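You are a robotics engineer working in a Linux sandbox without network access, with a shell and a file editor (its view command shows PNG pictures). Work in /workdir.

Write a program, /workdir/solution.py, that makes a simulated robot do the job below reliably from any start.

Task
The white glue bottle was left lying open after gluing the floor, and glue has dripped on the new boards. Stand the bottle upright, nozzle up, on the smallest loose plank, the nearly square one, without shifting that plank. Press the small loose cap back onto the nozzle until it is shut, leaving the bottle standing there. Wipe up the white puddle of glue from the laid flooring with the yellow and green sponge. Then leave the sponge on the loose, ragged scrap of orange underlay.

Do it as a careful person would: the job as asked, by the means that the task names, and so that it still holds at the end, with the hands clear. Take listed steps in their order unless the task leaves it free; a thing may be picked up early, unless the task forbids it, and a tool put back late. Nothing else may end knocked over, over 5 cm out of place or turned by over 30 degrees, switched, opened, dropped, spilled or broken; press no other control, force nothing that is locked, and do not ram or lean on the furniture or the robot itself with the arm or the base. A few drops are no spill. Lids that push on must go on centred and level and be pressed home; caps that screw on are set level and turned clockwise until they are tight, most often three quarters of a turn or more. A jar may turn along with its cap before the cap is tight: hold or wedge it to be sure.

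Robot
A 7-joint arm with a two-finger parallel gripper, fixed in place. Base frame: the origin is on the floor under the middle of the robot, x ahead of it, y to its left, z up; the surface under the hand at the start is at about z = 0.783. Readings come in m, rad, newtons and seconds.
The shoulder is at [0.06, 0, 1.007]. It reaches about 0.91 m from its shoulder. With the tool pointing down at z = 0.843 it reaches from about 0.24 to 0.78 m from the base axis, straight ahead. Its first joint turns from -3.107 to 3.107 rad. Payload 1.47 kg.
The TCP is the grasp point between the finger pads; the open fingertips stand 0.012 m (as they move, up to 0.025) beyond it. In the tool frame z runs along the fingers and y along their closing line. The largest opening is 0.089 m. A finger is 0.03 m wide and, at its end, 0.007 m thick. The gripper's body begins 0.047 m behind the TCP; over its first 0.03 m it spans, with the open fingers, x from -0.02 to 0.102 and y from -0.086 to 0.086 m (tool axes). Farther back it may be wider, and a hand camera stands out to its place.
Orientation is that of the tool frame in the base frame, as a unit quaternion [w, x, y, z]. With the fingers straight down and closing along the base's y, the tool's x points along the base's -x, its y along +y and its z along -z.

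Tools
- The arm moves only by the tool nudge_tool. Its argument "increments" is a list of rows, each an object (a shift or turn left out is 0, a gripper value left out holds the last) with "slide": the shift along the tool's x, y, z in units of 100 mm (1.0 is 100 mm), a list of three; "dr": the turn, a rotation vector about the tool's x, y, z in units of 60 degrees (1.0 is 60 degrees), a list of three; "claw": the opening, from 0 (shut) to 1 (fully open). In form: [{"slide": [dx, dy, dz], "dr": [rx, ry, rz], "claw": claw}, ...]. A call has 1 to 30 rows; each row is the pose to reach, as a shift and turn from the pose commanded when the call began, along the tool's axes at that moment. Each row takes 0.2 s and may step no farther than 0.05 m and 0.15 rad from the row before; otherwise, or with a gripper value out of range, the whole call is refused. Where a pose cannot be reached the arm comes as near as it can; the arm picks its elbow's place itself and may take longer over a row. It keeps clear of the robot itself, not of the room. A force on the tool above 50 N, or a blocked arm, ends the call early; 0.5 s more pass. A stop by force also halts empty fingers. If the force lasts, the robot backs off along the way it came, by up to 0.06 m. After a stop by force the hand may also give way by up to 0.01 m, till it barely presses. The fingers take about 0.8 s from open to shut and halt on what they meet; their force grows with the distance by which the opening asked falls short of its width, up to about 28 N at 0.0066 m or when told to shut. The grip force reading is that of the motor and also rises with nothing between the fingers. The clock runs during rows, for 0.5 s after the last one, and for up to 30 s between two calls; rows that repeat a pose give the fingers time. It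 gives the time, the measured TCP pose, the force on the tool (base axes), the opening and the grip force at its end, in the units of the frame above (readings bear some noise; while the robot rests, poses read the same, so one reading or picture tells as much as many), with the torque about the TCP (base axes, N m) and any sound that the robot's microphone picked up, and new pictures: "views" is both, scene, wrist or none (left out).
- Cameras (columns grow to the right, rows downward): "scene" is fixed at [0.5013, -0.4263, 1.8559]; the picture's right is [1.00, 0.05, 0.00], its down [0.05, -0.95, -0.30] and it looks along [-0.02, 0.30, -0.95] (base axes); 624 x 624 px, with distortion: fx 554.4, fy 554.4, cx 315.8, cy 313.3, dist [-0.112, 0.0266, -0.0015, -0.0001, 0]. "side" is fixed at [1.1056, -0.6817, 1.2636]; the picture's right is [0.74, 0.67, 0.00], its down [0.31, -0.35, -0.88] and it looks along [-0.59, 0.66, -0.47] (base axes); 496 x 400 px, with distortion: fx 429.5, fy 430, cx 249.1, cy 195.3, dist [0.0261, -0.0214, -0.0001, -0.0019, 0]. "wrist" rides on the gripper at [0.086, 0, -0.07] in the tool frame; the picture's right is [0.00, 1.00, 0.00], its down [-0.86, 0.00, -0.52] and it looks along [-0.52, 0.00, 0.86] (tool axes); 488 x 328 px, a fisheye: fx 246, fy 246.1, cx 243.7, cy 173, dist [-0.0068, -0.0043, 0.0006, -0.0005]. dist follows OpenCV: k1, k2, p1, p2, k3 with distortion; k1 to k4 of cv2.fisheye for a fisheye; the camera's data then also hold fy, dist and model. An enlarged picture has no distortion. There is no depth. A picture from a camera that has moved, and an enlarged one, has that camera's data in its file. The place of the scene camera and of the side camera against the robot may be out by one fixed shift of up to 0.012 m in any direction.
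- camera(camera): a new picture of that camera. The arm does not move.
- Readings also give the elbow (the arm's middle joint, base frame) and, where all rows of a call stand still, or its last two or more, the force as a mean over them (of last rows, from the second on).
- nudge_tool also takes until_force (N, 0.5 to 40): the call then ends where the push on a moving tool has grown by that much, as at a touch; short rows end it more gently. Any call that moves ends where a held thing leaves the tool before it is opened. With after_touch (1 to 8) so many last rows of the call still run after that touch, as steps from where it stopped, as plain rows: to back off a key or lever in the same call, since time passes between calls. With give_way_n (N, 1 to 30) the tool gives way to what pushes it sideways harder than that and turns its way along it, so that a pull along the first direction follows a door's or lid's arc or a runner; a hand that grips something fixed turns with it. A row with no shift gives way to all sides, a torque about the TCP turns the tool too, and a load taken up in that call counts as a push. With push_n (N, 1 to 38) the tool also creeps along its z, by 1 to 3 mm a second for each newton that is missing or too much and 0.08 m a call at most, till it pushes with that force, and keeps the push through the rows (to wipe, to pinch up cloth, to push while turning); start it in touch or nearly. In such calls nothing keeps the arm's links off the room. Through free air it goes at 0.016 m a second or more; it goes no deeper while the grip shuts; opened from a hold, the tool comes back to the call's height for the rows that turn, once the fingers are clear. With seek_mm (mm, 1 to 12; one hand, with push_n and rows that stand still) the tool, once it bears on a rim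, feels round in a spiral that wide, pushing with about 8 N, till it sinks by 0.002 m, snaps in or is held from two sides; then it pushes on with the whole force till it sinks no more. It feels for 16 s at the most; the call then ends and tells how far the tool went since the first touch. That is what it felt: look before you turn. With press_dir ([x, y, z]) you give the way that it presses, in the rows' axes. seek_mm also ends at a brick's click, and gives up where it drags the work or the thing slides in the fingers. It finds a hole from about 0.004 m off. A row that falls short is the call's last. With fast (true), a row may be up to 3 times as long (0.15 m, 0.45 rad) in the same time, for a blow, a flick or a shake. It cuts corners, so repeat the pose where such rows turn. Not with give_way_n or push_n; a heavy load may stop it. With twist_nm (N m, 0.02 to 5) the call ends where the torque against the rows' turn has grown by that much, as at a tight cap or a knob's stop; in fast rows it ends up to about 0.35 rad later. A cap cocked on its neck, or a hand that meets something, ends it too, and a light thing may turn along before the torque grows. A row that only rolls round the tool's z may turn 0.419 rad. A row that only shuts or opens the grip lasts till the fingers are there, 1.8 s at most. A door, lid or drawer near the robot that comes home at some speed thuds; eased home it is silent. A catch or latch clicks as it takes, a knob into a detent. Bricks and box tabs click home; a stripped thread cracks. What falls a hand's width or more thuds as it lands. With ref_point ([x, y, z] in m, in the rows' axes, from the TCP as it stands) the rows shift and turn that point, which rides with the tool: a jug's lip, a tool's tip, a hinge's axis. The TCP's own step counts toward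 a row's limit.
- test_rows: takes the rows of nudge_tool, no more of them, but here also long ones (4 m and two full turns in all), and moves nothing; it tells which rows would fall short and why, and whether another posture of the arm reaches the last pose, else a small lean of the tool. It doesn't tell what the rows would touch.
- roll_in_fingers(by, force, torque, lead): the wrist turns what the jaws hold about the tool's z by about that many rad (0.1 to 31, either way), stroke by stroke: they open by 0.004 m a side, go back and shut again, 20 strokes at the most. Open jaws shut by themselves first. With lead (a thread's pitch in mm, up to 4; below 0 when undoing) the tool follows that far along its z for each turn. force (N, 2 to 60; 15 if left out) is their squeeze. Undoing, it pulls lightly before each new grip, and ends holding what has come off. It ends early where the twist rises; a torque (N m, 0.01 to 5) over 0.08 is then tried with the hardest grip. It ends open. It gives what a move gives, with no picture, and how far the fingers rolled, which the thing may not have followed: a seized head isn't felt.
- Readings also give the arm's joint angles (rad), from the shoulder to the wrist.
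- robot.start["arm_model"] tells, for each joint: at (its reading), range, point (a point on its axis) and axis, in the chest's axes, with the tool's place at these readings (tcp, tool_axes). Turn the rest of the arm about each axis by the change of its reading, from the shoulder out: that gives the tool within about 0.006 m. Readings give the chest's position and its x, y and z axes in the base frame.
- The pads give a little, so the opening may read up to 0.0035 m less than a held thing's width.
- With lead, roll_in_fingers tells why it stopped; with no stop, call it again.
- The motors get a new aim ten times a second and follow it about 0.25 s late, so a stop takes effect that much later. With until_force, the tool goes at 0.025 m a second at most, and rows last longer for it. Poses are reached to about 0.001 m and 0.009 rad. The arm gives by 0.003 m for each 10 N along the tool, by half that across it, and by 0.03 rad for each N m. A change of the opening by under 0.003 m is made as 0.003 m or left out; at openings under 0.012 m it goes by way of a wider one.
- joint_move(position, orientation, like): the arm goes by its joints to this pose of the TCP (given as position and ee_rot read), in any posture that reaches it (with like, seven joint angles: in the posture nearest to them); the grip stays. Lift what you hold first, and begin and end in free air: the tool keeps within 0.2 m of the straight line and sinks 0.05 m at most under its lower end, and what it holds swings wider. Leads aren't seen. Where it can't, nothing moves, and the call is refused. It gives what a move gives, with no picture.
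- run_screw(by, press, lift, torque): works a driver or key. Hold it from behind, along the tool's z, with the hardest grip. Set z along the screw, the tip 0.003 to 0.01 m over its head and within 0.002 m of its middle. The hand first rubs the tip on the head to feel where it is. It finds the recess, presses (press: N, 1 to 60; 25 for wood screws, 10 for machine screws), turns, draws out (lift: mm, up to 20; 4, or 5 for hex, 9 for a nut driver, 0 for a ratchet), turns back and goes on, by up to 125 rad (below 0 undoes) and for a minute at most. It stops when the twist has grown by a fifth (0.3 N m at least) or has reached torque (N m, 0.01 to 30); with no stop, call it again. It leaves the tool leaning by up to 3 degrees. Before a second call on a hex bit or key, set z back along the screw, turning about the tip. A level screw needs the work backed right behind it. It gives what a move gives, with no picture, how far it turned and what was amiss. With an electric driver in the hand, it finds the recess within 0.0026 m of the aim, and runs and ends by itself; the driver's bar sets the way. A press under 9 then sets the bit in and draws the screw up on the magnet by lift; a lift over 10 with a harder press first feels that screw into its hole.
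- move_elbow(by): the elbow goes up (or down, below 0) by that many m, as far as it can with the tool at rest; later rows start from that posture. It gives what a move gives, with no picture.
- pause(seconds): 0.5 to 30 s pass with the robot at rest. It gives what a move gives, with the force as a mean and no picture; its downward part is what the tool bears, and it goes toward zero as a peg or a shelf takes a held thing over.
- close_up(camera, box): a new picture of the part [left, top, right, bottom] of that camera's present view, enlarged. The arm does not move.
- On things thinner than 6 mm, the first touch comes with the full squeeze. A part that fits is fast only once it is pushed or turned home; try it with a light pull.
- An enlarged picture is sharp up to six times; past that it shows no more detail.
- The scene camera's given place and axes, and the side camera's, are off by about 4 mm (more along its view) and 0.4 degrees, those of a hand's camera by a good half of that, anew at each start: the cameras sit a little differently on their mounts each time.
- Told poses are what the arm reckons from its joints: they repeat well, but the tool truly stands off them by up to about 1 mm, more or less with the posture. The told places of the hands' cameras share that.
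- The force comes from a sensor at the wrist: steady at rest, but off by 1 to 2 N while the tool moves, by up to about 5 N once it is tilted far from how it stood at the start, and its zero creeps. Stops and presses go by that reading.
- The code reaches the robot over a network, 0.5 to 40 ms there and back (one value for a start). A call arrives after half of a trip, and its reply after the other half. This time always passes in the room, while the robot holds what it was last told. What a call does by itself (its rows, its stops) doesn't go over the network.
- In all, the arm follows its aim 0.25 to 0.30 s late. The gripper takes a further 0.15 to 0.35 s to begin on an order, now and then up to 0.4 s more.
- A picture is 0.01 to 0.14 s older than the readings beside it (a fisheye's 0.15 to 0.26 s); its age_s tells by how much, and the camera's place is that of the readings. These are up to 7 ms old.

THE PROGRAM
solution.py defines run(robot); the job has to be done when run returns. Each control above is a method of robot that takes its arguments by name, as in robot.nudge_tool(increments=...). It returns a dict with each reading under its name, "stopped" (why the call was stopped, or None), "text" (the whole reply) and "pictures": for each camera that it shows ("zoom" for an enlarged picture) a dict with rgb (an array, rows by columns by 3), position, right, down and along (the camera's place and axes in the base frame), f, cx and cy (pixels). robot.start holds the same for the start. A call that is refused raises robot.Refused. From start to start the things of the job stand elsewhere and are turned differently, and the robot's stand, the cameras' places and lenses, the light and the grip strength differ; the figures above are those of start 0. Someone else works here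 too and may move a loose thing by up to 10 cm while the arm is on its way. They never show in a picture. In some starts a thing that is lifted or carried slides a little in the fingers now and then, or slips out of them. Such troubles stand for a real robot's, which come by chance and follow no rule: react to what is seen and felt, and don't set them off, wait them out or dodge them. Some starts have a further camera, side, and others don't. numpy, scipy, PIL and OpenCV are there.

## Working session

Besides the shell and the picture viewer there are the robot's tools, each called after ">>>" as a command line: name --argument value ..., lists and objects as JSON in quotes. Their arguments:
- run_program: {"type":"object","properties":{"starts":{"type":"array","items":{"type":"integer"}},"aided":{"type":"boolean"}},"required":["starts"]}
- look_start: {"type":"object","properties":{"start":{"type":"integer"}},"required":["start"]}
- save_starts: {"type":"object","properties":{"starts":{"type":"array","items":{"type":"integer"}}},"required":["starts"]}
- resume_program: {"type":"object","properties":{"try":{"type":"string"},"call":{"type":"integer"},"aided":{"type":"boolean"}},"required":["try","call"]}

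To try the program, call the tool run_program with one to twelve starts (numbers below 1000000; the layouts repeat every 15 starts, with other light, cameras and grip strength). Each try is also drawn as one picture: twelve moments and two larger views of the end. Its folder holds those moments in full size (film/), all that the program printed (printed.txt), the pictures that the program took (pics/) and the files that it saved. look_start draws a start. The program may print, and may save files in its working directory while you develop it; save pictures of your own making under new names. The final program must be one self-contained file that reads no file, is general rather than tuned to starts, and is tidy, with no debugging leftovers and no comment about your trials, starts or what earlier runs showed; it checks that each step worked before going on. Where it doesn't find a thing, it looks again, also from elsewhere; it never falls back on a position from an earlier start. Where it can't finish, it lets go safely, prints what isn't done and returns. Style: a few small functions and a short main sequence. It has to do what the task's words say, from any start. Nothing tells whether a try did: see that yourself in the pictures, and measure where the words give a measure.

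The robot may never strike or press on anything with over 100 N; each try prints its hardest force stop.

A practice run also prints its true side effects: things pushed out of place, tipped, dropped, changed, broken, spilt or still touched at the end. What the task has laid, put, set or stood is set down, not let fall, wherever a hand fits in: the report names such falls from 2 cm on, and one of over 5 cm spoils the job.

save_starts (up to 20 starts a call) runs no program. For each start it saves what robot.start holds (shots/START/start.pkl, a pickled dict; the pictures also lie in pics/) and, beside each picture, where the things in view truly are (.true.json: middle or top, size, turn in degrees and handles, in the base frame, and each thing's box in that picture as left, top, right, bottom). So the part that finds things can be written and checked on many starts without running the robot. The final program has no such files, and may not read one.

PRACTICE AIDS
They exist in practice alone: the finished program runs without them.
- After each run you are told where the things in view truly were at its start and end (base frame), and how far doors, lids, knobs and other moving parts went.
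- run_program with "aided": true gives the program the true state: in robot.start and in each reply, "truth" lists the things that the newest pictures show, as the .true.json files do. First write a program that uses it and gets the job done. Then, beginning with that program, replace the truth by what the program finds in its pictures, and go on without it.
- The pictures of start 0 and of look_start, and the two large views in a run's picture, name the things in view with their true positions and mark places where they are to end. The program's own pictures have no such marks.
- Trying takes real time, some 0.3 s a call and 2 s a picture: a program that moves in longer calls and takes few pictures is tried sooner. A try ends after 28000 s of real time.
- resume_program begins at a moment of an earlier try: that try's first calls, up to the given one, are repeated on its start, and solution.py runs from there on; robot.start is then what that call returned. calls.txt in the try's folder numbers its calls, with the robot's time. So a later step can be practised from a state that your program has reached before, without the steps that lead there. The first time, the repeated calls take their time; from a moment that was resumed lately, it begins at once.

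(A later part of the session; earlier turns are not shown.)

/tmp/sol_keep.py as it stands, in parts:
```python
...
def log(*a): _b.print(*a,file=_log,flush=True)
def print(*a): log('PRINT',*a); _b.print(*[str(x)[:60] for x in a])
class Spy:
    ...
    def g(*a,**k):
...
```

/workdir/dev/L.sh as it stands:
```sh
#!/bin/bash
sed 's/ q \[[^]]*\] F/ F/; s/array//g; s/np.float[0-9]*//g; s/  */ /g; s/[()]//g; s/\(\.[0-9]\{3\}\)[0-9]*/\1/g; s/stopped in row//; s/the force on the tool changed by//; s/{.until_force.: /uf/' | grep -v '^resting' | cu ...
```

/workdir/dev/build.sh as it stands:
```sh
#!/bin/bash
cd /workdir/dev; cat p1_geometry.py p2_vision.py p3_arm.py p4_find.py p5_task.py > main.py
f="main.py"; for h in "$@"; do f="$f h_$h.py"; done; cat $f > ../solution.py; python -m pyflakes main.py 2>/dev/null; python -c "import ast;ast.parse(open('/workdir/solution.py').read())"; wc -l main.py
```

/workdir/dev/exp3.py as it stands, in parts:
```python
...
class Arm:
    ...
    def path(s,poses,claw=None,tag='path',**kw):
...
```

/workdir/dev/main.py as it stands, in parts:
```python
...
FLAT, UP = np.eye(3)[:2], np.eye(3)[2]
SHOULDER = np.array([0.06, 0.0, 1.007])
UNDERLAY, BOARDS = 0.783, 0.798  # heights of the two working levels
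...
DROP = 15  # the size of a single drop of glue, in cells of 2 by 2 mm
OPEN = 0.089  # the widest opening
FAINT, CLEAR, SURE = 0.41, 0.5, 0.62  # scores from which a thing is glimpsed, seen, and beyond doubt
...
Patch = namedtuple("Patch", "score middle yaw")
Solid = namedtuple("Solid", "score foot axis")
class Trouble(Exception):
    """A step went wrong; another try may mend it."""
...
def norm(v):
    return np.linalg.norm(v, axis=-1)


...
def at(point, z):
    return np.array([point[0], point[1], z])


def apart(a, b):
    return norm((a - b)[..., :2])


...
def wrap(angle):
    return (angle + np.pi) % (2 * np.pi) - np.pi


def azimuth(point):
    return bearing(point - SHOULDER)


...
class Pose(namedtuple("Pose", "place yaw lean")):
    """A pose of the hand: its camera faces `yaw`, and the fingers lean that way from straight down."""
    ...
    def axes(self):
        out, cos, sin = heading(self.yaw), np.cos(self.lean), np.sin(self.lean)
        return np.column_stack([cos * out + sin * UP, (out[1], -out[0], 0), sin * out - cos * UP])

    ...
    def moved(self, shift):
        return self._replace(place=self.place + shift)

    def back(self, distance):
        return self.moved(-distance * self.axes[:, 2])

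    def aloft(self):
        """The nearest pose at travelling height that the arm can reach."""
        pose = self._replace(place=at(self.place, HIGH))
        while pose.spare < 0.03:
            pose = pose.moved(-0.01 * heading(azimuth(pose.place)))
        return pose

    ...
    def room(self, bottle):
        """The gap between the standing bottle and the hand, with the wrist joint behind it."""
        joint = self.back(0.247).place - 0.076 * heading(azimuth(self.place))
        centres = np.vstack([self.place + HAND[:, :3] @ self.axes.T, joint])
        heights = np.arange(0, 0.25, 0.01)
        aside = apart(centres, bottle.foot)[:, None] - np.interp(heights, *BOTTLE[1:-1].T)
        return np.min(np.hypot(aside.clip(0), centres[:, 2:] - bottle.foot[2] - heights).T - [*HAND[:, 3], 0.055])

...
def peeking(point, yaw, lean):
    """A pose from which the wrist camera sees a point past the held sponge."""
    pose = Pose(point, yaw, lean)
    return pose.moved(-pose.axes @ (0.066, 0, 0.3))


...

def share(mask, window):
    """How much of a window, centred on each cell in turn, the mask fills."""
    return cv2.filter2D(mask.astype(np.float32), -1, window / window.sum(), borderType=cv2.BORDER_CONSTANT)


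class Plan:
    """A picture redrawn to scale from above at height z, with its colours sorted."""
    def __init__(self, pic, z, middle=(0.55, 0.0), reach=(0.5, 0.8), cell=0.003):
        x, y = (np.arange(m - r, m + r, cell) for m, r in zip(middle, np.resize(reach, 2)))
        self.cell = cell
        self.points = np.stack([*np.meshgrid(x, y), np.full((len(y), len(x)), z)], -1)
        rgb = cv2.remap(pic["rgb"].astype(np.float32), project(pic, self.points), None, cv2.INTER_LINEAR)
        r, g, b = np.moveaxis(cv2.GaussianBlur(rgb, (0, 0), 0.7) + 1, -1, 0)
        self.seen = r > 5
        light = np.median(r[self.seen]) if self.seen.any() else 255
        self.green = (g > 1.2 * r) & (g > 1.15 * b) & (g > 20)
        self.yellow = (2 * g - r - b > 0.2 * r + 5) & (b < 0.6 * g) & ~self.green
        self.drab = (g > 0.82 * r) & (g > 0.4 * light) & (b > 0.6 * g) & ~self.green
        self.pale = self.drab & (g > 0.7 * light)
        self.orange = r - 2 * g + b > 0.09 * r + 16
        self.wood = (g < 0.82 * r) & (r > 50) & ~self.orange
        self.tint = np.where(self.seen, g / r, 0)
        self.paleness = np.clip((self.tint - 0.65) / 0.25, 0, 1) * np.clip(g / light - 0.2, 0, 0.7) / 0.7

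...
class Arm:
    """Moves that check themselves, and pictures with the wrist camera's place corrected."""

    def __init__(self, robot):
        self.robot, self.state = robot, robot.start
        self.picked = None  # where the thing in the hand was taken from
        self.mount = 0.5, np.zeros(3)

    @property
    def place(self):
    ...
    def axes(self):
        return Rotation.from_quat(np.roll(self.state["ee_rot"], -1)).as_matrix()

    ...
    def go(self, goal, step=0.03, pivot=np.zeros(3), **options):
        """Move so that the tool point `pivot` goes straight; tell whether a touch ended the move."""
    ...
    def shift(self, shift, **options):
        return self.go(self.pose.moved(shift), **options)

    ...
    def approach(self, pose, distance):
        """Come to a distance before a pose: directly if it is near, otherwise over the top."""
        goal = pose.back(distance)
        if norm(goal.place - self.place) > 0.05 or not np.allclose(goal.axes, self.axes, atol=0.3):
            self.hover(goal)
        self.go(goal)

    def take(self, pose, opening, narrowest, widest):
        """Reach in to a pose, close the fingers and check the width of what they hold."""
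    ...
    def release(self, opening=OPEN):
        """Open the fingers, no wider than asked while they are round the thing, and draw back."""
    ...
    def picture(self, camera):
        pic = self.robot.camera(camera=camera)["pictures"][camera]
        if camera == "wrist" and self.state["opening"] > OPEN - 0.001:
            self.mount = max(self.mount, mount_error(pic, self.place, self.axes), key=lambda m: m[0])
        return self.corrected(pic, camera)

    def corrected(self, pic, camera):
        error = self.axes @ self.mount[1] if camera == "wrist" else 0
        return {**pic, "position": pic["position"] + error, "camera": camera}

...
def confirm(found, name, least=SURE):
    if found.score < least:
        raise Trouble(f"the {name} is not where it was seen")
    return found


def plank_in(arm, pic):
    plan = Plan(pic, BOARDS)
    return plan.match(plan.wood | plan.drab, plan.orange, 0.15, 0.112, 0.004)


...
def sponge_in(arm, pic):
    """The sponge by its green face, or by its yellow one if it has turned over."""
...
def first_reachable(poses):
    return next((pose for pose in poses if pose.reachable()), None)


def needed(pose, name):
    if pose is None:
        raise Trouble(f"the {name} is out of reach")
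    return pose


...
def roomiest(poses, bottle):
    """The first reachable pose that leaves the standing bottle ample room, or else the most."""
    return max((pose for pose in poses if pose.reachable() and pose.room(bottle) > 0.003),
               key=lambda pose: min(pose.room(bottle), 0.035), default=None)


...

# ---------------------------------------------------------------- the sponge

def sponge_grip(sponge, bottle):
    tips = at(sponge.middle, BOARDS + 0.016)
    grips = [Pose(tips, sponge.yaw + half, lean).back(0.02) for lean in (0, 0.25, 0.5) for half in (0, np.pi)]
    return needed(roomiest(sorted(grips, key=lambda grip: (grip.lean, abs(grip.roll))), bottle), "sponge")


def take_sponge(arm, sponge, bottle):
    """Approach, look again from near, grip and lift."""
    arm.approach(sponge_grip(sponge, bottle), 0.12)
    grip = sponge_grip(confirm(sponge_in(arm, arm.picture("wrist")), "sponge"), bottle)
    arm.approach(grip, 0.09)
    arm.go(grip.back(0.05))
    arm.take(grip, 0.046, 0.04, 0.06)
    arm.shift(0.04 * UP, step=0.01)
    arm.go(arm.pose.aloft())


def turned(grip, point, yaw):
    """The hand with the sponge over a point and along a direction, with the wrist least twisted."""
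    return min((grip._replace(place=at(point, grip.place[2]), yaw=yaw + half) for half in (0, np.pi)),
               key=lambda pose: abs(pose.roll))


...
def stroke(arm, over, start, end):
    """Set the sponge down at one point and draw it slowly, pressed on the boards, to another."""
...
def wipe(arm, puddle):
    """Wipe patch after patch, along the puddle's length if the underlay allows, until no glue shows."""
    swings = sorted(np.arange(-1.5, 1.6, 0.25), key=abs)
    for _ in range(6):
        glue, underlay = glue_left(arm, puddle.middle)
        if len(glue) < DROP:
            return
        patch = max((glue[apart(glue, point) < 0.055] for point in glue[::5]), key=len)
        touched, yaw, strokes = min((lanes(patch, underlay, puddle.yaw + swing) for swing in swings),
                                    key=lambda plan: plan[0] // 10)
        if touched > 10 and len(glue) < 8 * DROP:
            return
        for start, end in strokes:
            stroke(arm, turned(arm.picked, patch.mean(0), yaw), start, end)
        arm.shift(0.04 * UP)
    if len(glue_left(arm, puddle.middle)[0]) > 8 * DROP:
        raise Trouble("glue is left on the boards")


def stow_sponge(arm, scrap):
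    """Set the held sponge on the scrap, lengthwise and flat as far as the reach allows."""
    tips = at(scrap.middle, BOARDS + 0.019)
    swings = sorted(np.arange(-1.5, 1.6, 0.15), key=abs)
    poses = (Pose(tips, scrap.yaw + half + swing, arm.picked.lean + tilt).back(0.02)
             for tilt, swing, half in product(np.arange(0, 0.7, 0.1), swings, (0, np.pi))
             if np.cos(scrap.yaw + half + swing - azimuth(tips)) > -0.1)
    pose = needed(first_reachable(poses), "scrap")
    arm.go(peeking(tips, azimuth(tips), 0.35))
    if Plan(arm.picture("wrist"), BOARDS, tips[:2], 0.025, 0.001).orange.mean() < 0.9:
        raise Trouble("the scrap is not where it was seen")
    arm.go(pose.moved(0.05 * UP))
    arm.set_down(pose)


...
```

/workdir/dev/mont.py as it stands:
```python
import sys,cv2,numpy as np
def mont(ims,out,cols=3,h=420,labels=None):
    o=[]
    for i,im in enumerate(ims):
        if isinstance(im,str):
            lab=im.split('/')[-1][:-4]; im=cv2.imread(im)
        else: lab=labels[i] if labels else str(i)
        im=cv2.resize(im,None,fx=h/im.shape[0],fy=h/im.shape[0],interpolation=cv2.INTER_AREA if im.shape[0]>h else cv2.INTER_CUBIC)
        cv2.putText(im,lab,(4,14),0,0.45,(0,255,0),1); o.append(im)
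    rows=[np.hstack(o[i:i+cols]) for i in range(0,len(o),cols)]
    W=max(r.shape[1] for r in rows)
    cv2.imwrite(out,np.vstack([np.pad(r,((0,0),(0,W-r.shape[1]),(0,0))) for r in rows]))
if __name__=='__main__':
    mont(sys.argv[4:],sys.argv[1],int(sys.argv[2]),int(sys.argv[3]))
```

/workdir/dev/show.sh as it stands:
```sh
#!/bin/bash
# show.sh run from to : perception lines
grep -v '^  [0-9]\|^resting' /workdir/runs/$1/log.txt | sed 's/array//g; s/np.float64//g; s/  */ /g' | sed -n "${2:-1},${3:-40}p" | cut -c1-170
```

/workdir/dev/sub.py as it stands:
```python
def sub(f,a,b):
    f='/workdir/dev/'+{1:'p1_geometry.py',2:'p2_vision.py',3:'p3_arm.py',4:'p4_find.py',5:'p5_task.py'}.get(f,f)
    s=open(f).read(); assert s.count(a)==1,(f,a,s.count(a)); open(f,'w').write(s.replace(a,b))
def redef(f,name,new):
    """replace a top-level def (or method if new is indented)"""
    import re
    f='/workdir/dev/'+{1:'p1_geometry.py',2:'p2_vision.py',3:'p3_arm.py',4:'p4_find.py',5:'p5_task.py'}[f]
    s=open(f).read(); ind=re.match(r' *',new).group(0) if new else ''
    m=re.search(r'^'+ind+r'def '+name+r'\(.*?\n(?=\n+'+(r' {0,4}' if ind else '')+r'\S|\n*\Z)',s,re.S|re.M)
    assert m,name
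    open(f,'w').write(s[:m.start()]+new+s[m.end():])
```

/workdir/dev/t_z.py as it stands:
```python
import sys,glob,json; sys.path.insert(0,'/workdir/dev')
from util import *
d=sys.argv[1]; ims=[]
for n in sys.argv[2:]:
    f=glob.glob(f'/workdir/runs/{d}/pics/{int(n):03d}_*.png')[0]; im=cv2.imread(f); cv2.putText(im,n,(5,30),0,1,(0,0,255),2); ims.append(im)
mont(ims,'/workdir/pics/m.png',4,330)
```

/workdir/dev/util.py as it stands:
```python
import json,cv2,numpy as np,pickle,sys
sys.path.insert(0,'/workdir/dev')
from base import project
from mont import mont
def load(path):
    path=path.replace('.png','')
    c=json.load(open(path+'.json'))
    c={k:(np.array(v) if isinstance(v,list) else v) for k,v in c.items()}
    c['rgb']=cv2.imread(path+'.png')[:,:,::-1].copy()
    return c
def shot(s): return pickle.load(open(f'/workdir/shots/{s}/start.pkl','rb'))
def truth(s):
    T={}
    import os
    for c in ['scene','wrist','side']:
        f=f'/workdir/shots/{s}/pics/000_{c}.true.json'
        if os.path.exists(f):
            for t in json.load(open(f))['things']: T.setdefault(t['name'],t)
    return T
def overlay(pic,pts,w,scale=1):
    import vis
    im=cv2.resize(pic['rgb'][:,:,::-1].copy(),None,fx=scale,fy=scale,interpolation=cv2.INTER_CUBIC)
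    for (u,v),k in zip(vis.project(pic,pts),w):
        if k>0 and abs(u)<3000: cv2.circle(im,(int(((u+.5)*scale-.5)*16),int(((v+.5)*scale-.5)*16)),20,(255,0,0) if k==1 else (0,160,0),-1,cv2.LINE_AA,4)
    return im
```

View /workdir/pics/m.png

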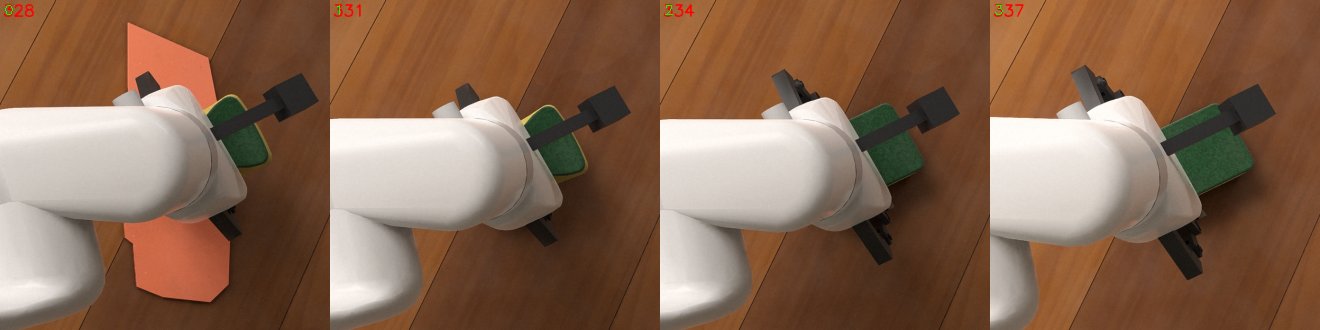

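```bash
cd /workdir/dev; grep "push_n" ../runs/018_start134/log.txt | head -3 | cut -c1-150; python - <<'E'
from sub import *
sub(1,"OPEN = 0.089","GREY = np.array([1.05, 1.0, 0.94])  # the tint of the concrete floor in daylight\nOPEN = 0.089")
sub(2,'''def share(mask''','''def colour_cast(pic):
    """The camera's gain for each colour, from the grey things in its picture."""
    pixels = cv2.blur(pic["rgb"], (5, 5)).reshape(-1, 3)
    pixels = pixels[(pixels.min(1) > 60) & (pixels.max(1) < 240)]
    tints, cast = pixels / pixels[:, 1:2] / GREY, np.ones(3)
    for width in (0.22, 0.15, 0.1):
        cast = np.median(np.vstack([cast, tints[np.all(abs(tints / cast - 1) < width, 1)]]), 0)
    return cast.astype(np.float32)


def share(mask''')
sub(2,'''rgb = cv2.remap(pic["rgb"].astype(np.float32), project''','''rgb = cv2.remap(pic["rgb"] / pic["cast"], project''')
sub(2,"> 0.09 * r + 16","> 0.08 * r + 16")
sub(3,'''        self.mount = 0.5, np.zeros(3)
''','''        self.mount = 0.5, np.zeros(3)
        self.casts = {camera: colour_cast(pic) for camera, pic in robot.start["pictures"].items()}
''')
sub(3,'''"camera": camera}''','''"camera": camera, "cast": self.casts[camera]}''')
sub(3,"and pictures with the wrist camera's place corrected","and pictures corrected for colour and for the wrist camera's place")
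redef(5,'sponge_grip','''def on_sponge(middle, level, yaw, lean):
    """The hand round a sponge that lies on a level."""
    return Pose(at(middle, level + 0.016 + 0.008 * lean), yaw, lean).back(0.02)


def stowing(scrap, lean):
    """A pose with the sponge on the scrap, as nearly lengthwise as the reach allows at this lean."""
    yaws = (scrap.yaw + swing + half for swing, half in product(SWINGS, (0, np.pi)))
    return first_reachable(on_sponge(scrap.middle, BOARDS + 0.003, yaw, lean) for yaw in yaws
                           if np.cos(yaw - azimuth(scrap.middle)) > -0.1)


def sponge_grip(sponge, scrap, bottle):
    """A grip across the sponge, if possible with the least lean that lets it be laid flat on the scrap."""
    least = next((lean for lean in LEANS if stowing(scrap, lean - 0.03)), LEANS[-1])
    grips = [on_sponge(sponge.middle, BOARDS, sponge.yaw + half, lean) for lean in LEANS for half in (0, np.pi)]
    grips.sort(key=lambda grip: (grip.lean < least, abs(grip.lean - least), abs(grip.roll)))
    return needed(roomiest(grips, bottle), "sponge")
''')
redef(5,'take_sponge','''def take_sponge(arm, sponge, scrap, bottle):
    """Approach, look again from near, grip and lift."""
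    arm.approach(sponge_grip(sponge, scrap, bottle), 0.12)
    grip = sponge_grip(confirm(sponge_in(arm, arm.picture("wrist")), "sponge"), scrap, bottle)
    arm.approach(grip, 0.09)
    arm.go(grip.back(0.05))
    arm.take(grip, 0.046, 0.04, 0.06)
    arm.shift(0.04 * UP, step=0.01)
    arm.go(arm.pose.aloft())
''')
redef(5,'stow_sponge','''def stow_sponge(arm, scrap):
    """Set the held sponge on the scrap, flat if the reach allows."""
    pose = needed(next(filter(None, (stowing(scrap, arm.picked.lean + tilt) for tilt in LEANS)), None), "scrap")
    arm.go(peeking(scrap.middle + 0.02 * UP, azimuth(scrap.middle), 0.35))
    if Plan(arm.picture("wrist"), BOARDS, scrap.middle[:2], 0.025, 0.001).orange.mean() < 0.9:
        raise Trouble("the scrap is not where it was seen")
    rise = 0.04 * (pose.lean - arm.picked.lean)
    arm.go(pose.moved(0.05 * UP))
    arm.go(pose.moved(rise * UP), step=0.003, until_force=3)
    arm.release()
''')
sub(5,'''    swings = sorted(np.arange(-1.5, 1.6, 0.25), key=abs)
    for _ in range(6):''','''    for _ in range(6):''')
sub(5,"puddle.yaw + swing) for swing in swings)","puddle.yaw + swing) for swing in SWINGS)")
sub(5,'''        for start, end in strokes:
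            stroke(arm, turned(arm.picked, patch.mean(0), yaw), start, end)''','''        over = turned(arm.picked, patch.mean(0), yaw)
        for ends in strokes:
            stroke(arm, over, *(ends - 0.02 * over.axes[:, 2]))''')
sub(5,"take_sponge(arm, sponge, bottle)\n    if","take_sponge(arm, sponge, scrap, bottle)\n    if")
sub(5,"# ---------------------------------------------------------------- the sponge\n","""# ---------------------------------------------------------------- the sponge

LEANS = np.arange(0, 0.65, 0.1)
SWINGS = sorted(np.arange(-1.5, 1.6, 0.25), key=abs)

""")
E
./build.sh log; cat > t_x.py <<'E'
import sys,time,glob,re; sys.path.insert(0,'/workdir/dev')
from util import load,shot,truth,overlay,mont
exec(open('/workdir/dev/main.py').read())
np.set_printoptions(precision=3,suppress=True,linewidth=200)
for d in sorted(glob.glob('/workdir/runs/01[78]*')):
    L=open(d+'/log.txt').read()
    def last(n,k):
        m=re.findall(n+r' \[.*?array\(\[(.*?)\]\), (.*?)\) ',L)
        return m and Patch(1,np.array(eval(m[k][0])),float(re.findall(r'-?\d+\.\d+(?:e-?\d+)?',m[k][1])[0]))
    sp,sc,pl=last('sponge_in',1),last('scrap_in',1),last('plank_in',0)
    if not sp: continue
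    b=Solid(1,pl.middle,UP); g=sponge_grip(sp,sc,b); st=next(filter(None,(stowing(sc,g.lean+t) for t in LEANS)))
    print(d[-3:],'dist',round(apart(sc.middle,SHOULDER),2),'lean',round(g.lean,2),'roll',round(g.roll,2),'room',round(g.room(b),3),'stow lean',round(st.lean,2),'swing',round(wrap(2*(st.yaw-sc.yaw))/2,2))
def Z(d,n): 
    p=load(glob.glob(f'/workdir/runs/{d}/pics/{n:03d}_*.png')[0]); return p
c=colour_cast(load('/workdir/runs/018_start133/pics/000_wrist.png')); print(c)
print(plank_in(None,{**Z('018_start133',62),'cast':c}))
E
python t_x.py
```

```text
  171 nudge 232.2 [0.4685, -0.2868, 0.8313] q [-0.5, 0.3, -0.2, 2.1, 0.1, 0.8, 0.8] F [-0.2, 4.8, 7.0] 0.0488 7.0 {'push_n': 7}  
  172 nudge 237.1 [0.47, -0.3329, 0.831] q [-0.5, 0.4, -0.2, 2.0, 0.1, 0.8, 0.8] F [-0.9, 4.7, 7.6] 0.0488 7.6 {'push_n': 7}  
  173 nudge 241.9 [0.4735, -0.376, 0.8316] q [-0.6, 0.5, -0.2, 1.8, 0.1, 0.8, 0.7] F [-0.8, 4.4, 6.9] 0.0488 6.8 {'push_n': 7}  
989 main.py
115 dist 0.72 lean 0.2 roll -1.36 room 0.057 stow lean 0.2 swing 0.0
116 dist 0.76 lean 0.3 roll -1.72 room 0.056 stow lean 0.3 swing -1.0
119 dist 0.75 lean 0.3 roll 1.29 room 0.175 stow lean 0.3 swing 0.0
120 dist 0.67 lean 0.0 roll 0.74 room 0.081 stow lean 0.0 swing 0.0
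121 dist 0.72 lean 0.2 roll 1.77 room 0.041 stow lean 0.2 swing -0.25
122 dist 0.8 lean 0.5 roll -0.56 room 0.118 stow lean 0.5 swing 0.25
123 dist 0.69 lean 0.1 roll 1.0 room 0.067 stow lean 0.1 swing 0.0
124 dist 0.74 lean 0.2 roll -1.01 room 0.036 stow lean 0.2 swing 0.0
125 dist 0.69 lean 0.1 roll 0.71 room 0.045 stow lean 0.1 swing 0.0
126 dist 0.75 lean 0.3 roll 0.8 room 0.059 stow lean 0.3 swing 0.25
127 dist 0.78 lean 0.4 roll 0.24 room 0.115 stow lean 0.4 swing 0.0
128 dist 0.82 lean 0.6 roll -1.84 room 0.067 stow lean 0.6 swing -0.75
129 dist 0.75 lean 0.3 roll -0.13 room 0.059 stow lean 0.3 swing 0.0
130 dist 0.71 lean 0.2 roll -1.36 room 0.043 stow lean 0.2 swing 0.0
131 dist 0.77 lean 0.3 roll -1.72 room 0.043 stow lean 0.3 swing -1.0
132 dist 0.7 lean 0.1 roll 1.13 room 0.044 stow lean 0.1 swing 0.0
134 dist 0.75 lean 0.3 roll 1.28 room 0.187 stow lean 0.3 swing 0.0
135 dist 0.67 lean 0.0 roll 0.74 room 0.071 stow lean 0.0 swing 0.0
136 dist 0.72 lean 0.2 roll -1.4 room 0.044 stow lean 0.2 swing -0.25
137 dist 0.8 lean 0.5 roll -0.57 room 0.12 stow lean 0.5 swing 0.5
138 dist 0.69 lean 0.1 roll 1.0 room 0.068 stow lean 0.1 swing 0.0
[1.201 1.    0.931]
Patch(score=np.float32(0.9482476), middle=array([0.383, 0.042, 0.798]), yaw=np.float64(0.0))
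```

>>> run_program --starts '[128,133,122,127,116,139,140,141]' --aided true

```text
start 128: the program ran to its end; ended at 392 s after 257 calls; force stops 0; side effects: none; picture: runs/020_start128/film.png
truly, at the start (base frame, m): floor glue bottle middle [0.75, 0.078, 0.813], turned -73.0 degrees; short plank middle [0.378, 0.037, 0.79], turned 0.0 degrees; sponge middle [0.434, -0.093, 0.814]; underlay scrap middle [0.701, -0.502, 0.799], turned 69.0 degrees; nozzle cap middle [0.58, -0.1, 0.796], turned -90.0 degrees
truly, at the end (base frame, m): floor glue bottle middle [0.379, 0.042, 0.917], turned 21.0 degrees; short plank middle [0.378, 0.037, 0.79], turned 0.0 degrees; sponge middle [0.702, -0.516, 0.817]; underlay scrap middle [0.699, -0.501, 0.799], turned 69.0 degrees; nozzle cap middle [0.379, 0.042, 1.028], turned -58.0 degrees
The job is done.
real 496s

start 133: the program ran to its end; ended at 392 s after 259 calls; force stops 0; side effects: none; picture: runs/020_start133/film.png
truly, at the start (base frame, m): floor glue bottle middle [0.75, 0.078, 0.813], turned -73.0 degrees; short plank middle [0.378, 0.037, 0.79], turned 0.0 degrees; sponge middle [0.38, -0.146, 0.814]; underlay scrap middle [0.663, -0.438, 0.799], turned 173.0 degrees; nozzle cap middle [0.58, -0.1, 0.796], turned -90.0 degrees
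truly, at the end (base frame, m): floor glue bottle middle [0.383, 0.039, 0.917], turned -169.0 degrees; short plank middle [0.378, 0.037, 0.79], turned 0.0 degrees; sponge middle [0.681, -0.44, 0.817]; underlay scrap middle [0.663, -0.438, 0.799], turned 173.0 degrees; nozzle cap middle [0.383, 0.039, 1.028], turned -69.0 degrees
The job is done.
real 512s

start 122: the program ran to its end; ended at 385 s after 259 calls; force stops 0; side effects: none; picture: runs/020_start122/film.png
truly, at the start (base frame, m): floor glue bottle middle [0.75, 0.128, 0.813], turned -73.0 degrees; short plank middle [0.378, 0.087, 0.79], turned 0.0 degrees; sponge middle [0.403, -0.135, 0.814]; underlay scrap middle [0.706, -0.488, 0.799], turned -46.0 degrees; full plank middle [0.705, 0.342, 0.82], turned -82.0 degrees; full plank middle [0.701, 0.333, 0.805], turned -83.0 degrees; full plank middle [0.697, 0.324, 0.79], turned -84.0 degrees; nozzle cap middle [0.58, -0.05, 0.796], turned -90.0 degrees
truly, at the end (base frame, m): floor glue bottle middle [0.379, 0.082, 0.917], turned -163.0 degrees; short plank middle [0.378, 0.087, 0.79], turned 0.0 degrees; sponge middle [0.699, -0.482, 0.817]; underlay scrap middle [0.706, -0.488, 0.799], turned -46.0 degrees; nozzle cap middle [0.379, 0.082, 1.028], turned -70.0 degrees
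The job is done.
real 524s

start 127: the program ran to its end; ended at 363 s after 237 calls; force stops 0; side effects: none; picture: runs/020_start127/film.png
truly, at the start (base frame, m): floor glue bottle middle [0.8, 0.128, 0.813], turned -73.0 degrees; short plank middle [0.428, 0.087, 0.79], turned 0.0 degrees; sponge middle [0.478, -0.145, 0.814]; underlay scrap middle [0.707, -0.456, 0.799], turned -3.0 degrees; nozzle cap middle [0.63, -0.05, 0.796], turned -90.0 degrees
truly, at the end (base frame, m): floor glue bottle middle [0.428, 0.089, 0.917], turned 27.0 degrees; short plank middle [0.428, 0.087, 0.79], turned 0.0 degrees; sponge middle [0.695, -0.458, 0.817]; underlay scrap middle [0.707, -0.456, 0.799], turned -3.0 degrees; nozzle cap middle [0.428, 0.089, 1.028], turned -71.0 degrees
The job is done.
real 451s

start 116: the program ran to its end; ended at 480 s after 405 calls; force stops 0; side effects: sponge was laid on the spill, not wiped over it; picture: runs/020_start116/film.png
truly, at the start (base frame, m): floor glue bottle middle [0.7, 0.078, 0.813], turned -73.0 degrees; short plank middle [0.328, 0.037, 0.79], turned 0.0 degrees; sponge middle [0.337, -0.115, 0.814]; underlay scrap middle [0.57, -0.579, 0.799], turned -101.0 degrees; nozzle cap middle [0.53, -0.1, 0.796], turned -90.0 degrees
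truly, at the end (base frame, m): floor glue bottle middle [0.512, 0.109, 0.832], turned -8.0 degrees; short plank middle [0.328, 0.037, 0.79], turned 0.0 degrees; sponge middle [0.337, -0.115, 0.814]; underlay scrap middle [0.57, -0.579, 0.799], turned -101.0 degrees; full plank middle [0.655, 0.292, 0.82], turned -82.0 degrees; full plank middle [0.651, 0.283, 0.805], turned -83.0 degrees; full plank middle [0.647, 0.274, 0.79], turned -84.0 degrees; nozzle cap middle [0.53, -0.1, 0.796], turned -90.0 degrees
Looking again: the fingers lost their hold
Looking again: the bottle is not where it was seen
Looking again: the bottle is not where it was seen
Looking again: the bottle is not where it was seen
Looking again: the bottle is not where it was seen
Looking again: the bottle is not where it was seen
Looking again: the bottle is not where it was seen
Looking again: the bottle is not where it was seen
Not done: standing the bottle on the plank; shutting the cap; wiping u
real 520s

start 139: the program ran to its end; ended at 362 s after 254 calls; force stops 0; side effects: none; picture: runs/020_start139/film.png
truly, at the start (base frame, m): floor glue bottle middle [0.75, 0.178, 0.813], turned -73.0 degrees; short plank middle [0.378, 0.137, 0.79], turned 0.0 degrees; sponge middle [0.332, -0.01, 0.814]; underlay scrap middle [0.704, -0.385, 0.799], turned -25.0 degrees; nozzle cap middle [0.58, 0.0, 0.796], turned -90.0 degrees
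truly, at the end (base frame, m): floor glue bottle middle [0.385, 0.139, 0.917], turned -153.0 degrees; short plank middle [0.378, 0.138, 0.79], turned 0.0 degrees; sponge middle [0.692, -0.38, 0.817]; underlay scrap middle [0.704, -0.385, 0.799], turned -25.0 degrees; nozzle cap middle [0.385, 0.139, 1.028], turned -67.0 degrees
The job is done.
real 451s

start 140: the program ran to its end; ended at 392 s after 260 calls; force stops 0; side effects: none; picture: runs/020_start140/film.png
truly, at the start (base frame, m): floor glue bottle middle [0.7, 0.278, 0.813], turned -73.0 degrees; short plank middle [0.328, 0.237, 0.79], turned 0.0 degrees; sponge middle [0.274, 0.077, 0.814]; underlay scrap middle [0.641, -0.357, 0.799], turned -130.0 degrees
truly, at the end (base frame, m): floor glue bottle middle [0.329, 0.242, 0.917], turned -135.0 degrees; short plank middle [0.328, 0.237, 0.79], turned 0.0 degrees; sponge middle [0.651, -0.344, 0.817]; underlay scrap middle [0.641, -0.357, 0.799], turned -130.0 degrees; nozzle cap middle [0.329, 0.242, 1.028], turned -62.0 degrees
The job is done.
real 490s

start 141: the program ran to its end; ended at 887 s after 639 calls; force stops 0; side effects: sponge was laid on the spill, not wiped over it; picture: runs/020_start141/film.png
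truly, at the start (base frame, m): floor glue bottle middle [0.75, 0.328, 0.813], turned -73.0 degrees; short plank middle [0.378, 0.287, 0.79], turned 0.0 degrees; sponge middle [0.314, 0.132, 0.814]; underlay scrap middle [0.768, -0.265, 0.799], turned -32.0 degrees
truly, at the end (base frame, m): floor glue bottle middle [0.379, 0.292, 0.917], turned -135.0 degrees; short plank middle [0.378, 0.287, 0.79], turned 0.0 degrees; sponge middle [0.314, 0.132, 0.814]; underlay scrap middle [0.768, -0.265, 0.799], turned -32.0 degrees; nozzle cap middle [0.379, 0.292, 1.028], turned -65.0 degrees; full plank middle [0.705, 0.542, 0.82], turned -82.0 degrees; full plank middle [0.701, 0.533, 0.805], turned -83.0 degrees; full plank middle [0.697, 0.524, 0.79], turned -84.0 degrees
Looking again: the cap is nowhere to be seen
Looking again: the scrap is not where it was seen
Looking again: the scrap is not where it was seen
Looking again: the cap is nowhere to be seen
Looking again: the scrap is not where it was seen
Looking again: the cap is nowhere to be seen
Not done: shutting the cap; wiping up the glue; leaving the sponge on 
real 1039s
```

```bash
cd /workdir; dev/show.sh 020_start116 12 34 | dev/L.sh; grep -B5 -A3 "lost their" runs/020_start116/log.txt | dev/L.sh; echo; grep "cap_on\|scrap_in\|PRINT\|neck" runs/020_start141/log.txt | dev/L.sh | head -32; ls runs/020_start116/pics | grep wrist.png | tr '\n' ' '
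```

```text
bottle_near [66s] 0.63, [ 0.490, -0.005, 0.811], [0.680, 0.732, 0. ] err [ 0.8 0.3 -1.5] tilt 90
plank_in [69s] 0.95, [0.332 , 0.038, 0.798 ], 0.0 err [4. 1.5 8. ] tilt 0
bottle_near [74s] 0.62, [ 0.490, -0.006, 0.814], [ 0.679, 0.733, -0.000] err [0.5 0. 1. ] tilt 90
PRINT Looking again: the fingers lost their hold
plank_in [87s] 0.96, [0.333, 0.046 , 0.798 ], 0.0 err [5.5 9. 8. ] tilt 0
plank_in [99s] 0.97, [0.333, 0.046 , 0.798 ], 0.0 err [5.5 9. 8. ] tilt 0
bottle_in [120s] 0.55, [0.525 , 0.182, 0.828], [-0.103, -0.994, 0. ] err [ 0.7 -45.2 -3.5] tilt 80
CONFIRM FAILS bottle Solidscore=0.495, foot=[0.516, 0.174, 0.822], axis=[-0.101, -0.994, -0.000]
plank_in [134s] 0.96, [0.333, 0.046 , 0.798 ], 0.0 err [5.5 9. 8. ] tilt 0
bottle_in [154s] 0.55, [0.525 , 0.182, 0.828], [-0.102, -0.994, 0. ] err [ 0.8 -45.2 -3.5] tilt 80
bottle_near [158s] 0.51, [0.517, 0.173, 0.821 ], [-0.103, -0.994, -0.001] err [ -7. -53.8 -11.2] tilt 80
plank_in [163s] 0.96, [0.329, 0.04 , 0.798], 0.0 err [1. 3. 8.] tilt 0
CONFIRM FAILS bottle Solidscore=0.484, foot=[0.523 , 0.174, 0.827], axis=[-0.140, -0.990, -0.002]
PRINT Looking again: the bottle is not where it was seen
plank_in [177s] 0.96, [0.333, 0.046 , 0.798 ], 0.0 err [5.5 9. 8. ] tilt 0
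plank_in [187s] 0.96, [0.333, 0.046 , 0.798 ], 0.0 err [5.5 9. 8. ] tilt 0
bottle_in [208s] 0.56, [0.524, 0.182, 0.828], [-0.101, -0.994, 0. ] err [ 0.8 -45.2 -3.5] tilt 80
CONFIRM FAILS bottle Solidscore=0.483, foot=[0.519, 0.174, 0.821], axis=[-0.119, -0.992, 0.000]
plank_in [221s] 0.97, [0.333, 0.046 , 0.798 ], 0.0 err [5.5 9. 8. ] tilt 0
bottle_in [240s] 0.56, [0.524, 0.182 , 0.828], [-0.102, -0.994, 0. ] err [ 0.6 -45.4 -3.5] tilt 80
bottle_near [245s] 0.5, [0.518, 0.174, 0.821], [-0.132, -0.991, -0.000] err [ -8.9 -52.5 -10.8] tilt 80
plank_in [249s] 0.95, [0.332, 0.037, 0.798], 0.0 err [4. 0. 8.] tilt 0
CONFIRM FAILS bottle Solidscore=0.485, foot=[0.521, 0.174, 0.826], axis=[-0.138 , -0.990, -0.002]
 57 nudge 79.4 [0.589, 0.101, 0.868] F [-0.1, 0.2, 0.3] 0.088 0.0 
 58 nudge 82.3 [0.576, 0.084, 0.811] F [0.0, -0.3, 0.3] 0.088 0.0 uf5} 
 59 nudge 84.2 [0.575, 0.084, 0.811] F [0.5, -0.2, 0.3] 0.060 27.5 
 60 nudge 85.5 [0.575, 0.084, 0.847] F [-0.1, 0.1, -4.4] 0.060 27.4 
 61 nudge 89.9 [0.492, 0.017, 0.970] F [-0.2, -0.2, 0.1] 0.009 0.1  18: the held thing left the tool; t 
PRINT Looking again: the fingers lost their hold
 62 nudge 92.3 [0.492, 0.017, 0.970] F [0.0, 0.0, 0.3] 0.088 0.0 
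 63 nudge 93.6 [0.490, -0.067, 1.022] F [0.1, -0.1, 0.2] 0.088 0.1 
 64 nudge 95.0 [0.490, -0.068, 1.130] F [0.2, -0.1, 0.1] 0.088 0.1 

neck_near [110s] 0.5, [0.378, 0.290, 0.798 ], [0., 0., 1.] err [-0.7 -1.4 0. ] tilt 0
cap_on [111s] 0.26, [0.379, 0.291, 1.010], [0., 0., 1.] err [-200.6 141.5 228. ] tilt 0
neck_near [186s] 0.49, [0.378, 0.290, 0.798 ], [0., 0., 1.] err [-0.6 -1.4 0. ] tilt 0
neck_near [227s] 0.44, [0.378, 0.290, 0.798 ], [0., 0., 1.] err [-0.6 -1.6 0. ] tilt 0
cap_on [229s] 0.46, [0.378, 0.290, 1.014], [0., 0., 1.] err [-0.7 -1.3 0.1] tilt 0
PRINT Looking again: the cap is nowhere to be seen
neck_near [474s] 0.44, [0.377, 0.290, 0.798 ], [0., 0., 1.] err [-1.1 -1.5 0. ] tilt 0
cap_on [475s] 0.54, [0.377, 0.290, 1.014], [0., 0., 1.] err [-1.1 -1.4 -0.1] tilt 0
scrap_in [486s] 0.91, [ 0.759, -0.261, 0.798 ], -1.308 err [-8.2 3.8 -1. ] tilt 0
scrap_in [491s] 0.44, [ 0.979, -0.075, 0.798 ], 1.529 err [211.4 189.3 -1. ] tilt 0
PRINT Looking again: the scrap is not where it was seen
neck_near [545s] 0.48, [0.377, 0.290, 0.798 ], [0., 0., 1.] err [-1.2 -1.2 0. ] tilt 0
cap_on [546s] 0.58, [0.377, 0.290, 1.014], [0., 0., 1.] err [-1.3 -1.2 0. ] tilt 0
scrap_in [551s] 0.91, [ 0.76 , -0.260, 0.798 ], -1.308 err [-8. 4.5 -1. ] tilt 0
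scrap_in [555s] 0.45, [ 0.981, -0.072, 0.798 ], 1.541 err [213.6 192.2 -1. ] tilt 0
PRINT Looking again: the scrap is not where it was seen
neck_near [578s] 0.46, [0.377, 0.290, 0.798 ], [0., 0., 1.] err [-1.3 -1.6 0. ] tilt 0
cap_on [579s] 0.47, [0.377, 0.290, 1.014], [0., 0., 1.] err [-1.4 -1.4 0. ] tilt 0
PRINT Looking again: the cap is nowhere to be seen
neck_near [800s] 0.47, [0.377, 0.29 , 0.798 ], [0., 0., 1.] err [-1.4 -2. 0. ] tilt 0
cap_on [801s] 0.52, [0.377, 0.290, 1.014], [0., 0., 1.] err [-1.6 -1.8 0.1] tilt 0
scrap_in [807s] 0.91, [ 0.760, -0.262, 0.798 ], -1.308 err [-7.7 2.8 -1. ] tilt 0
scrap_in [811s] 0.31, [ 0.955 , -0.006, 0.798 ], -0.327 err [187. 258.4 -1. ] tilt 0
PRINT Looking again: the scrap is not where it was seen
neck_near [835s] 0.47, [0.377, 0.29 , 0.798 ], [0., 0., 1.] err [-1.4 -2. 0. ] tilt 0
cap_on [836s] 0.47, [0.377, 0.290, 1.014], [0., 0., 1.] err [-1.5 -1.7 0. ] tilt 0
PRINT Looking again: the cap is nowhere to be seen
PRINT Not done: shutting the cap; wiping up the glue; leaving the sponge on the scrap
000_wrist.png 015_wrist.png 021_wrist.png 030_wrist.png 055_wrist.png 061_wrist.png 068_wrist.png 103_wrist.png 125_wrist.png 131_wrist.png 138_wrist.png 164_wrist.png 186_wrist.png 192_wrist.png 198_wrist.png 224_wrist.png 229_wrist.png 236_wrist.png 261_wrist.png 266_wrist.png 273_wrist.png 297_wrist.png 318_wrist.png 324_wrist.png 330_wrist.png 355_wrist.png 361_wrist.png 367_wrist.png 391_wrist.png 412_wrist.png 417_wrist.png 429_wrist.png 434_wrist.png 440_wrist.png 
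```

View /workdir/runs/020_start116/film.png

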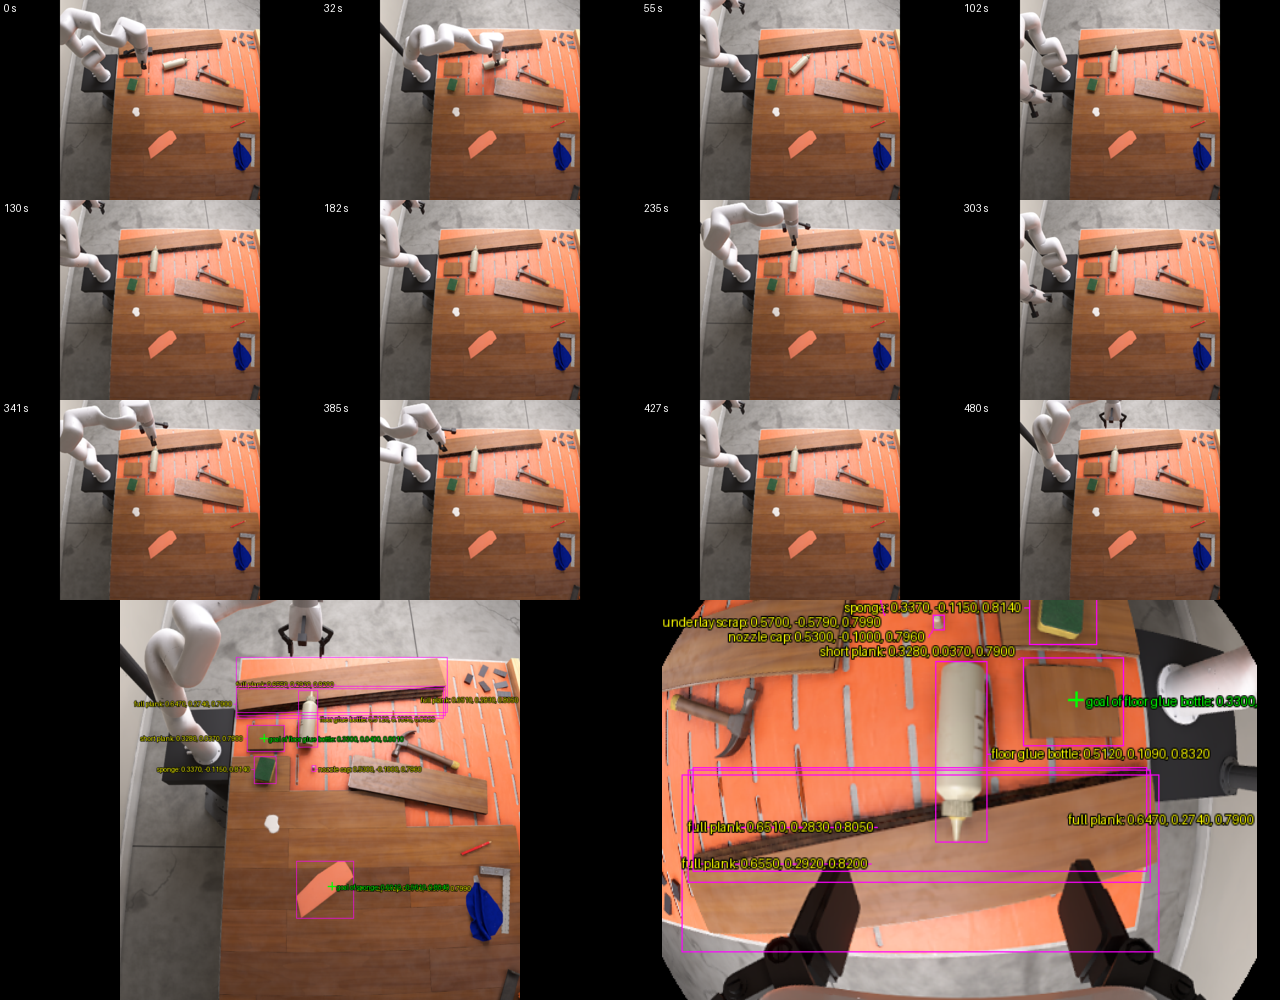

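```bash
cd /workdir; grep -n "scrap_in.*0.44\|cap_on.*0.46" -B3 runs/020_start141/log.txt | grep nudge | cut -c1-40; ls runs/020_start141/pics | grep  png | sed -n '28,50p;108,125p' | tr '\n' ' '
```

```text
147-  149 nudge 197.2 [0.3813, 0.2989, 1
286-  290 nudge 401.0 [0.1161, 0.325, 1.
288-  292 nudge 405.6 [0.5909, -0.1975, 
501-  502 nudge 677.4 [0.3825, 0.298, 1.
103_zoom.png 108_scene.png 109_zoom.png 110_zoom.png 111_zoom.png 112_zoom.png 113_zoom.png 115_zoom.png 116_zoom.png 117_zoom.png 118_zoom.png 119_zoom.png 127_wrist.png 128_zoom.png 136_wrist.png 137_zoom.png 141_wrist.png 142_zoom.png 143_wrist.png 144_zoom.png 158_scene.png 159_scene.png 160_zoom.png 258_zoom.png 263_wrist.png 264_zoom.png 265_zoom.png 267_zoom.png 268_zoom.png 269_zoom.png 270_zoom.png 271_zoom.png 272_zoom.png 273_zoom.png 279_wrist.png 280_zoom.png 281_zoom.png 282_zoom.png 283_zoom.png 284_zoom.png 285_zoom.png 
```

```bash
cd /workdir; ls runs/020_start141/pics | grep  'wrist.png' | sed -n '13,30p' | tr '\n' ' '; ls runs/020_start141/pics | grep  png | sed -n '50,58p' | tr '\n' ' '; python - <<'E'
import sys,glob,json; sys.path.insert(0,'/workdir/dev')
from util import *
d='020_start141'; W=sorted(glob.glob(f'/workdir/runs/{d}/pics/*_wrist.png'))
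far=[f for f in W if np.linalg.norm(np.array(json.load(open(f[:-4]+'.json'))['position'])[:2]-[.66,-.22])<.04]
Zs=sorted(glob.glob(f'/workdir/runs/{d}/pics/*_zoom.png'))
z=[f for f in Zs if 165<int(f[-12:-9])<174]
print(far,z); mont([cv2.imread(f) for f in far[-1:]+z],'/workdir/pics/m.png',4,400)
E
```

```text
127_wrist.png 136_wrist.png 141_wrist.png 143_wrist.png 174_wrist.png 175_wrist.png 177_wrist.png 200_wrist.png 222_wrist.png 227_wrist.png 244_wrist.png 256_wrist.png 263_wrist.png 279_wrist.png 312_wrist.png 313_wrist.png 315_wrist.png 328_wrist.png 160_zoom.png 161_zoom.png 162_zoom.png 163_zoom.png 164_zoom.png 165_zoom.png 166_zoom.png 167_zoom.png 168_zoom.png ['/workdir/runs/020_start141/pics/328_wrist.png', '/workdir/runs/020_start141/pics/386_wrist.png', '/workdir/runs/020_start141/pics/558_wrist.png'] ['/workdir/runs/020_start141/pics/166_zoom.png', '/workdir/runs/020_start141/pics/167_zoom.png', '/workdir/runs/020_start141/pics/168_zoom.png']
```

View /workdir/pics/m.png

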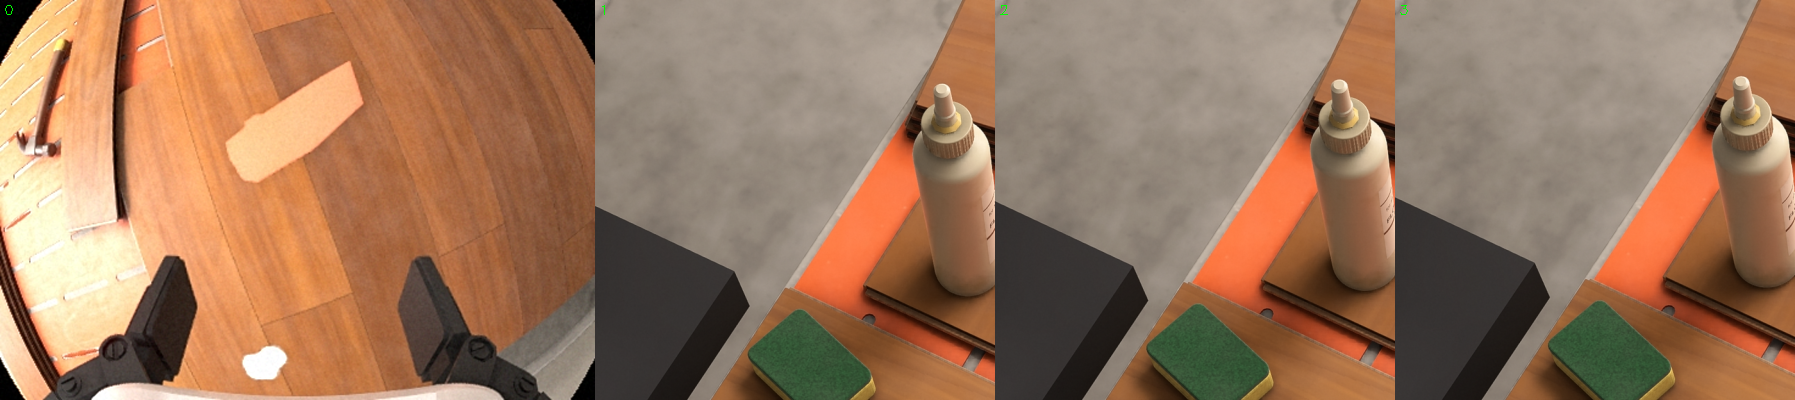

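```bash
cd /workdir; python dev/t_z.py 020_start141 174 176 178 316; python - <<'E'
import cv2,numpy as np
im=cv2.imread('/workdir/runs/020_start141/pics/558_wrist.png')[:,:,::-1]
for n,(x,y) in dict(scrap=(240,100),scrap2=(280,75),wood=(200,60),wood2=(300,200),wood3=(170,150),under=(60,220),cut=(75,170)).items(): print(n,im[y-2:y+3,x-2:x+3].mean((0,1)).round())
E
```

```text
scrap [254. 201. 147.]
scrap2 [254. 187. 132.]
wood [232. 142.  76.]
wood2 [165. 104.  69.]
wood3 [245. 161.  99.]
under [254. 254. 218.]
cut [255. 232. 201.]
```

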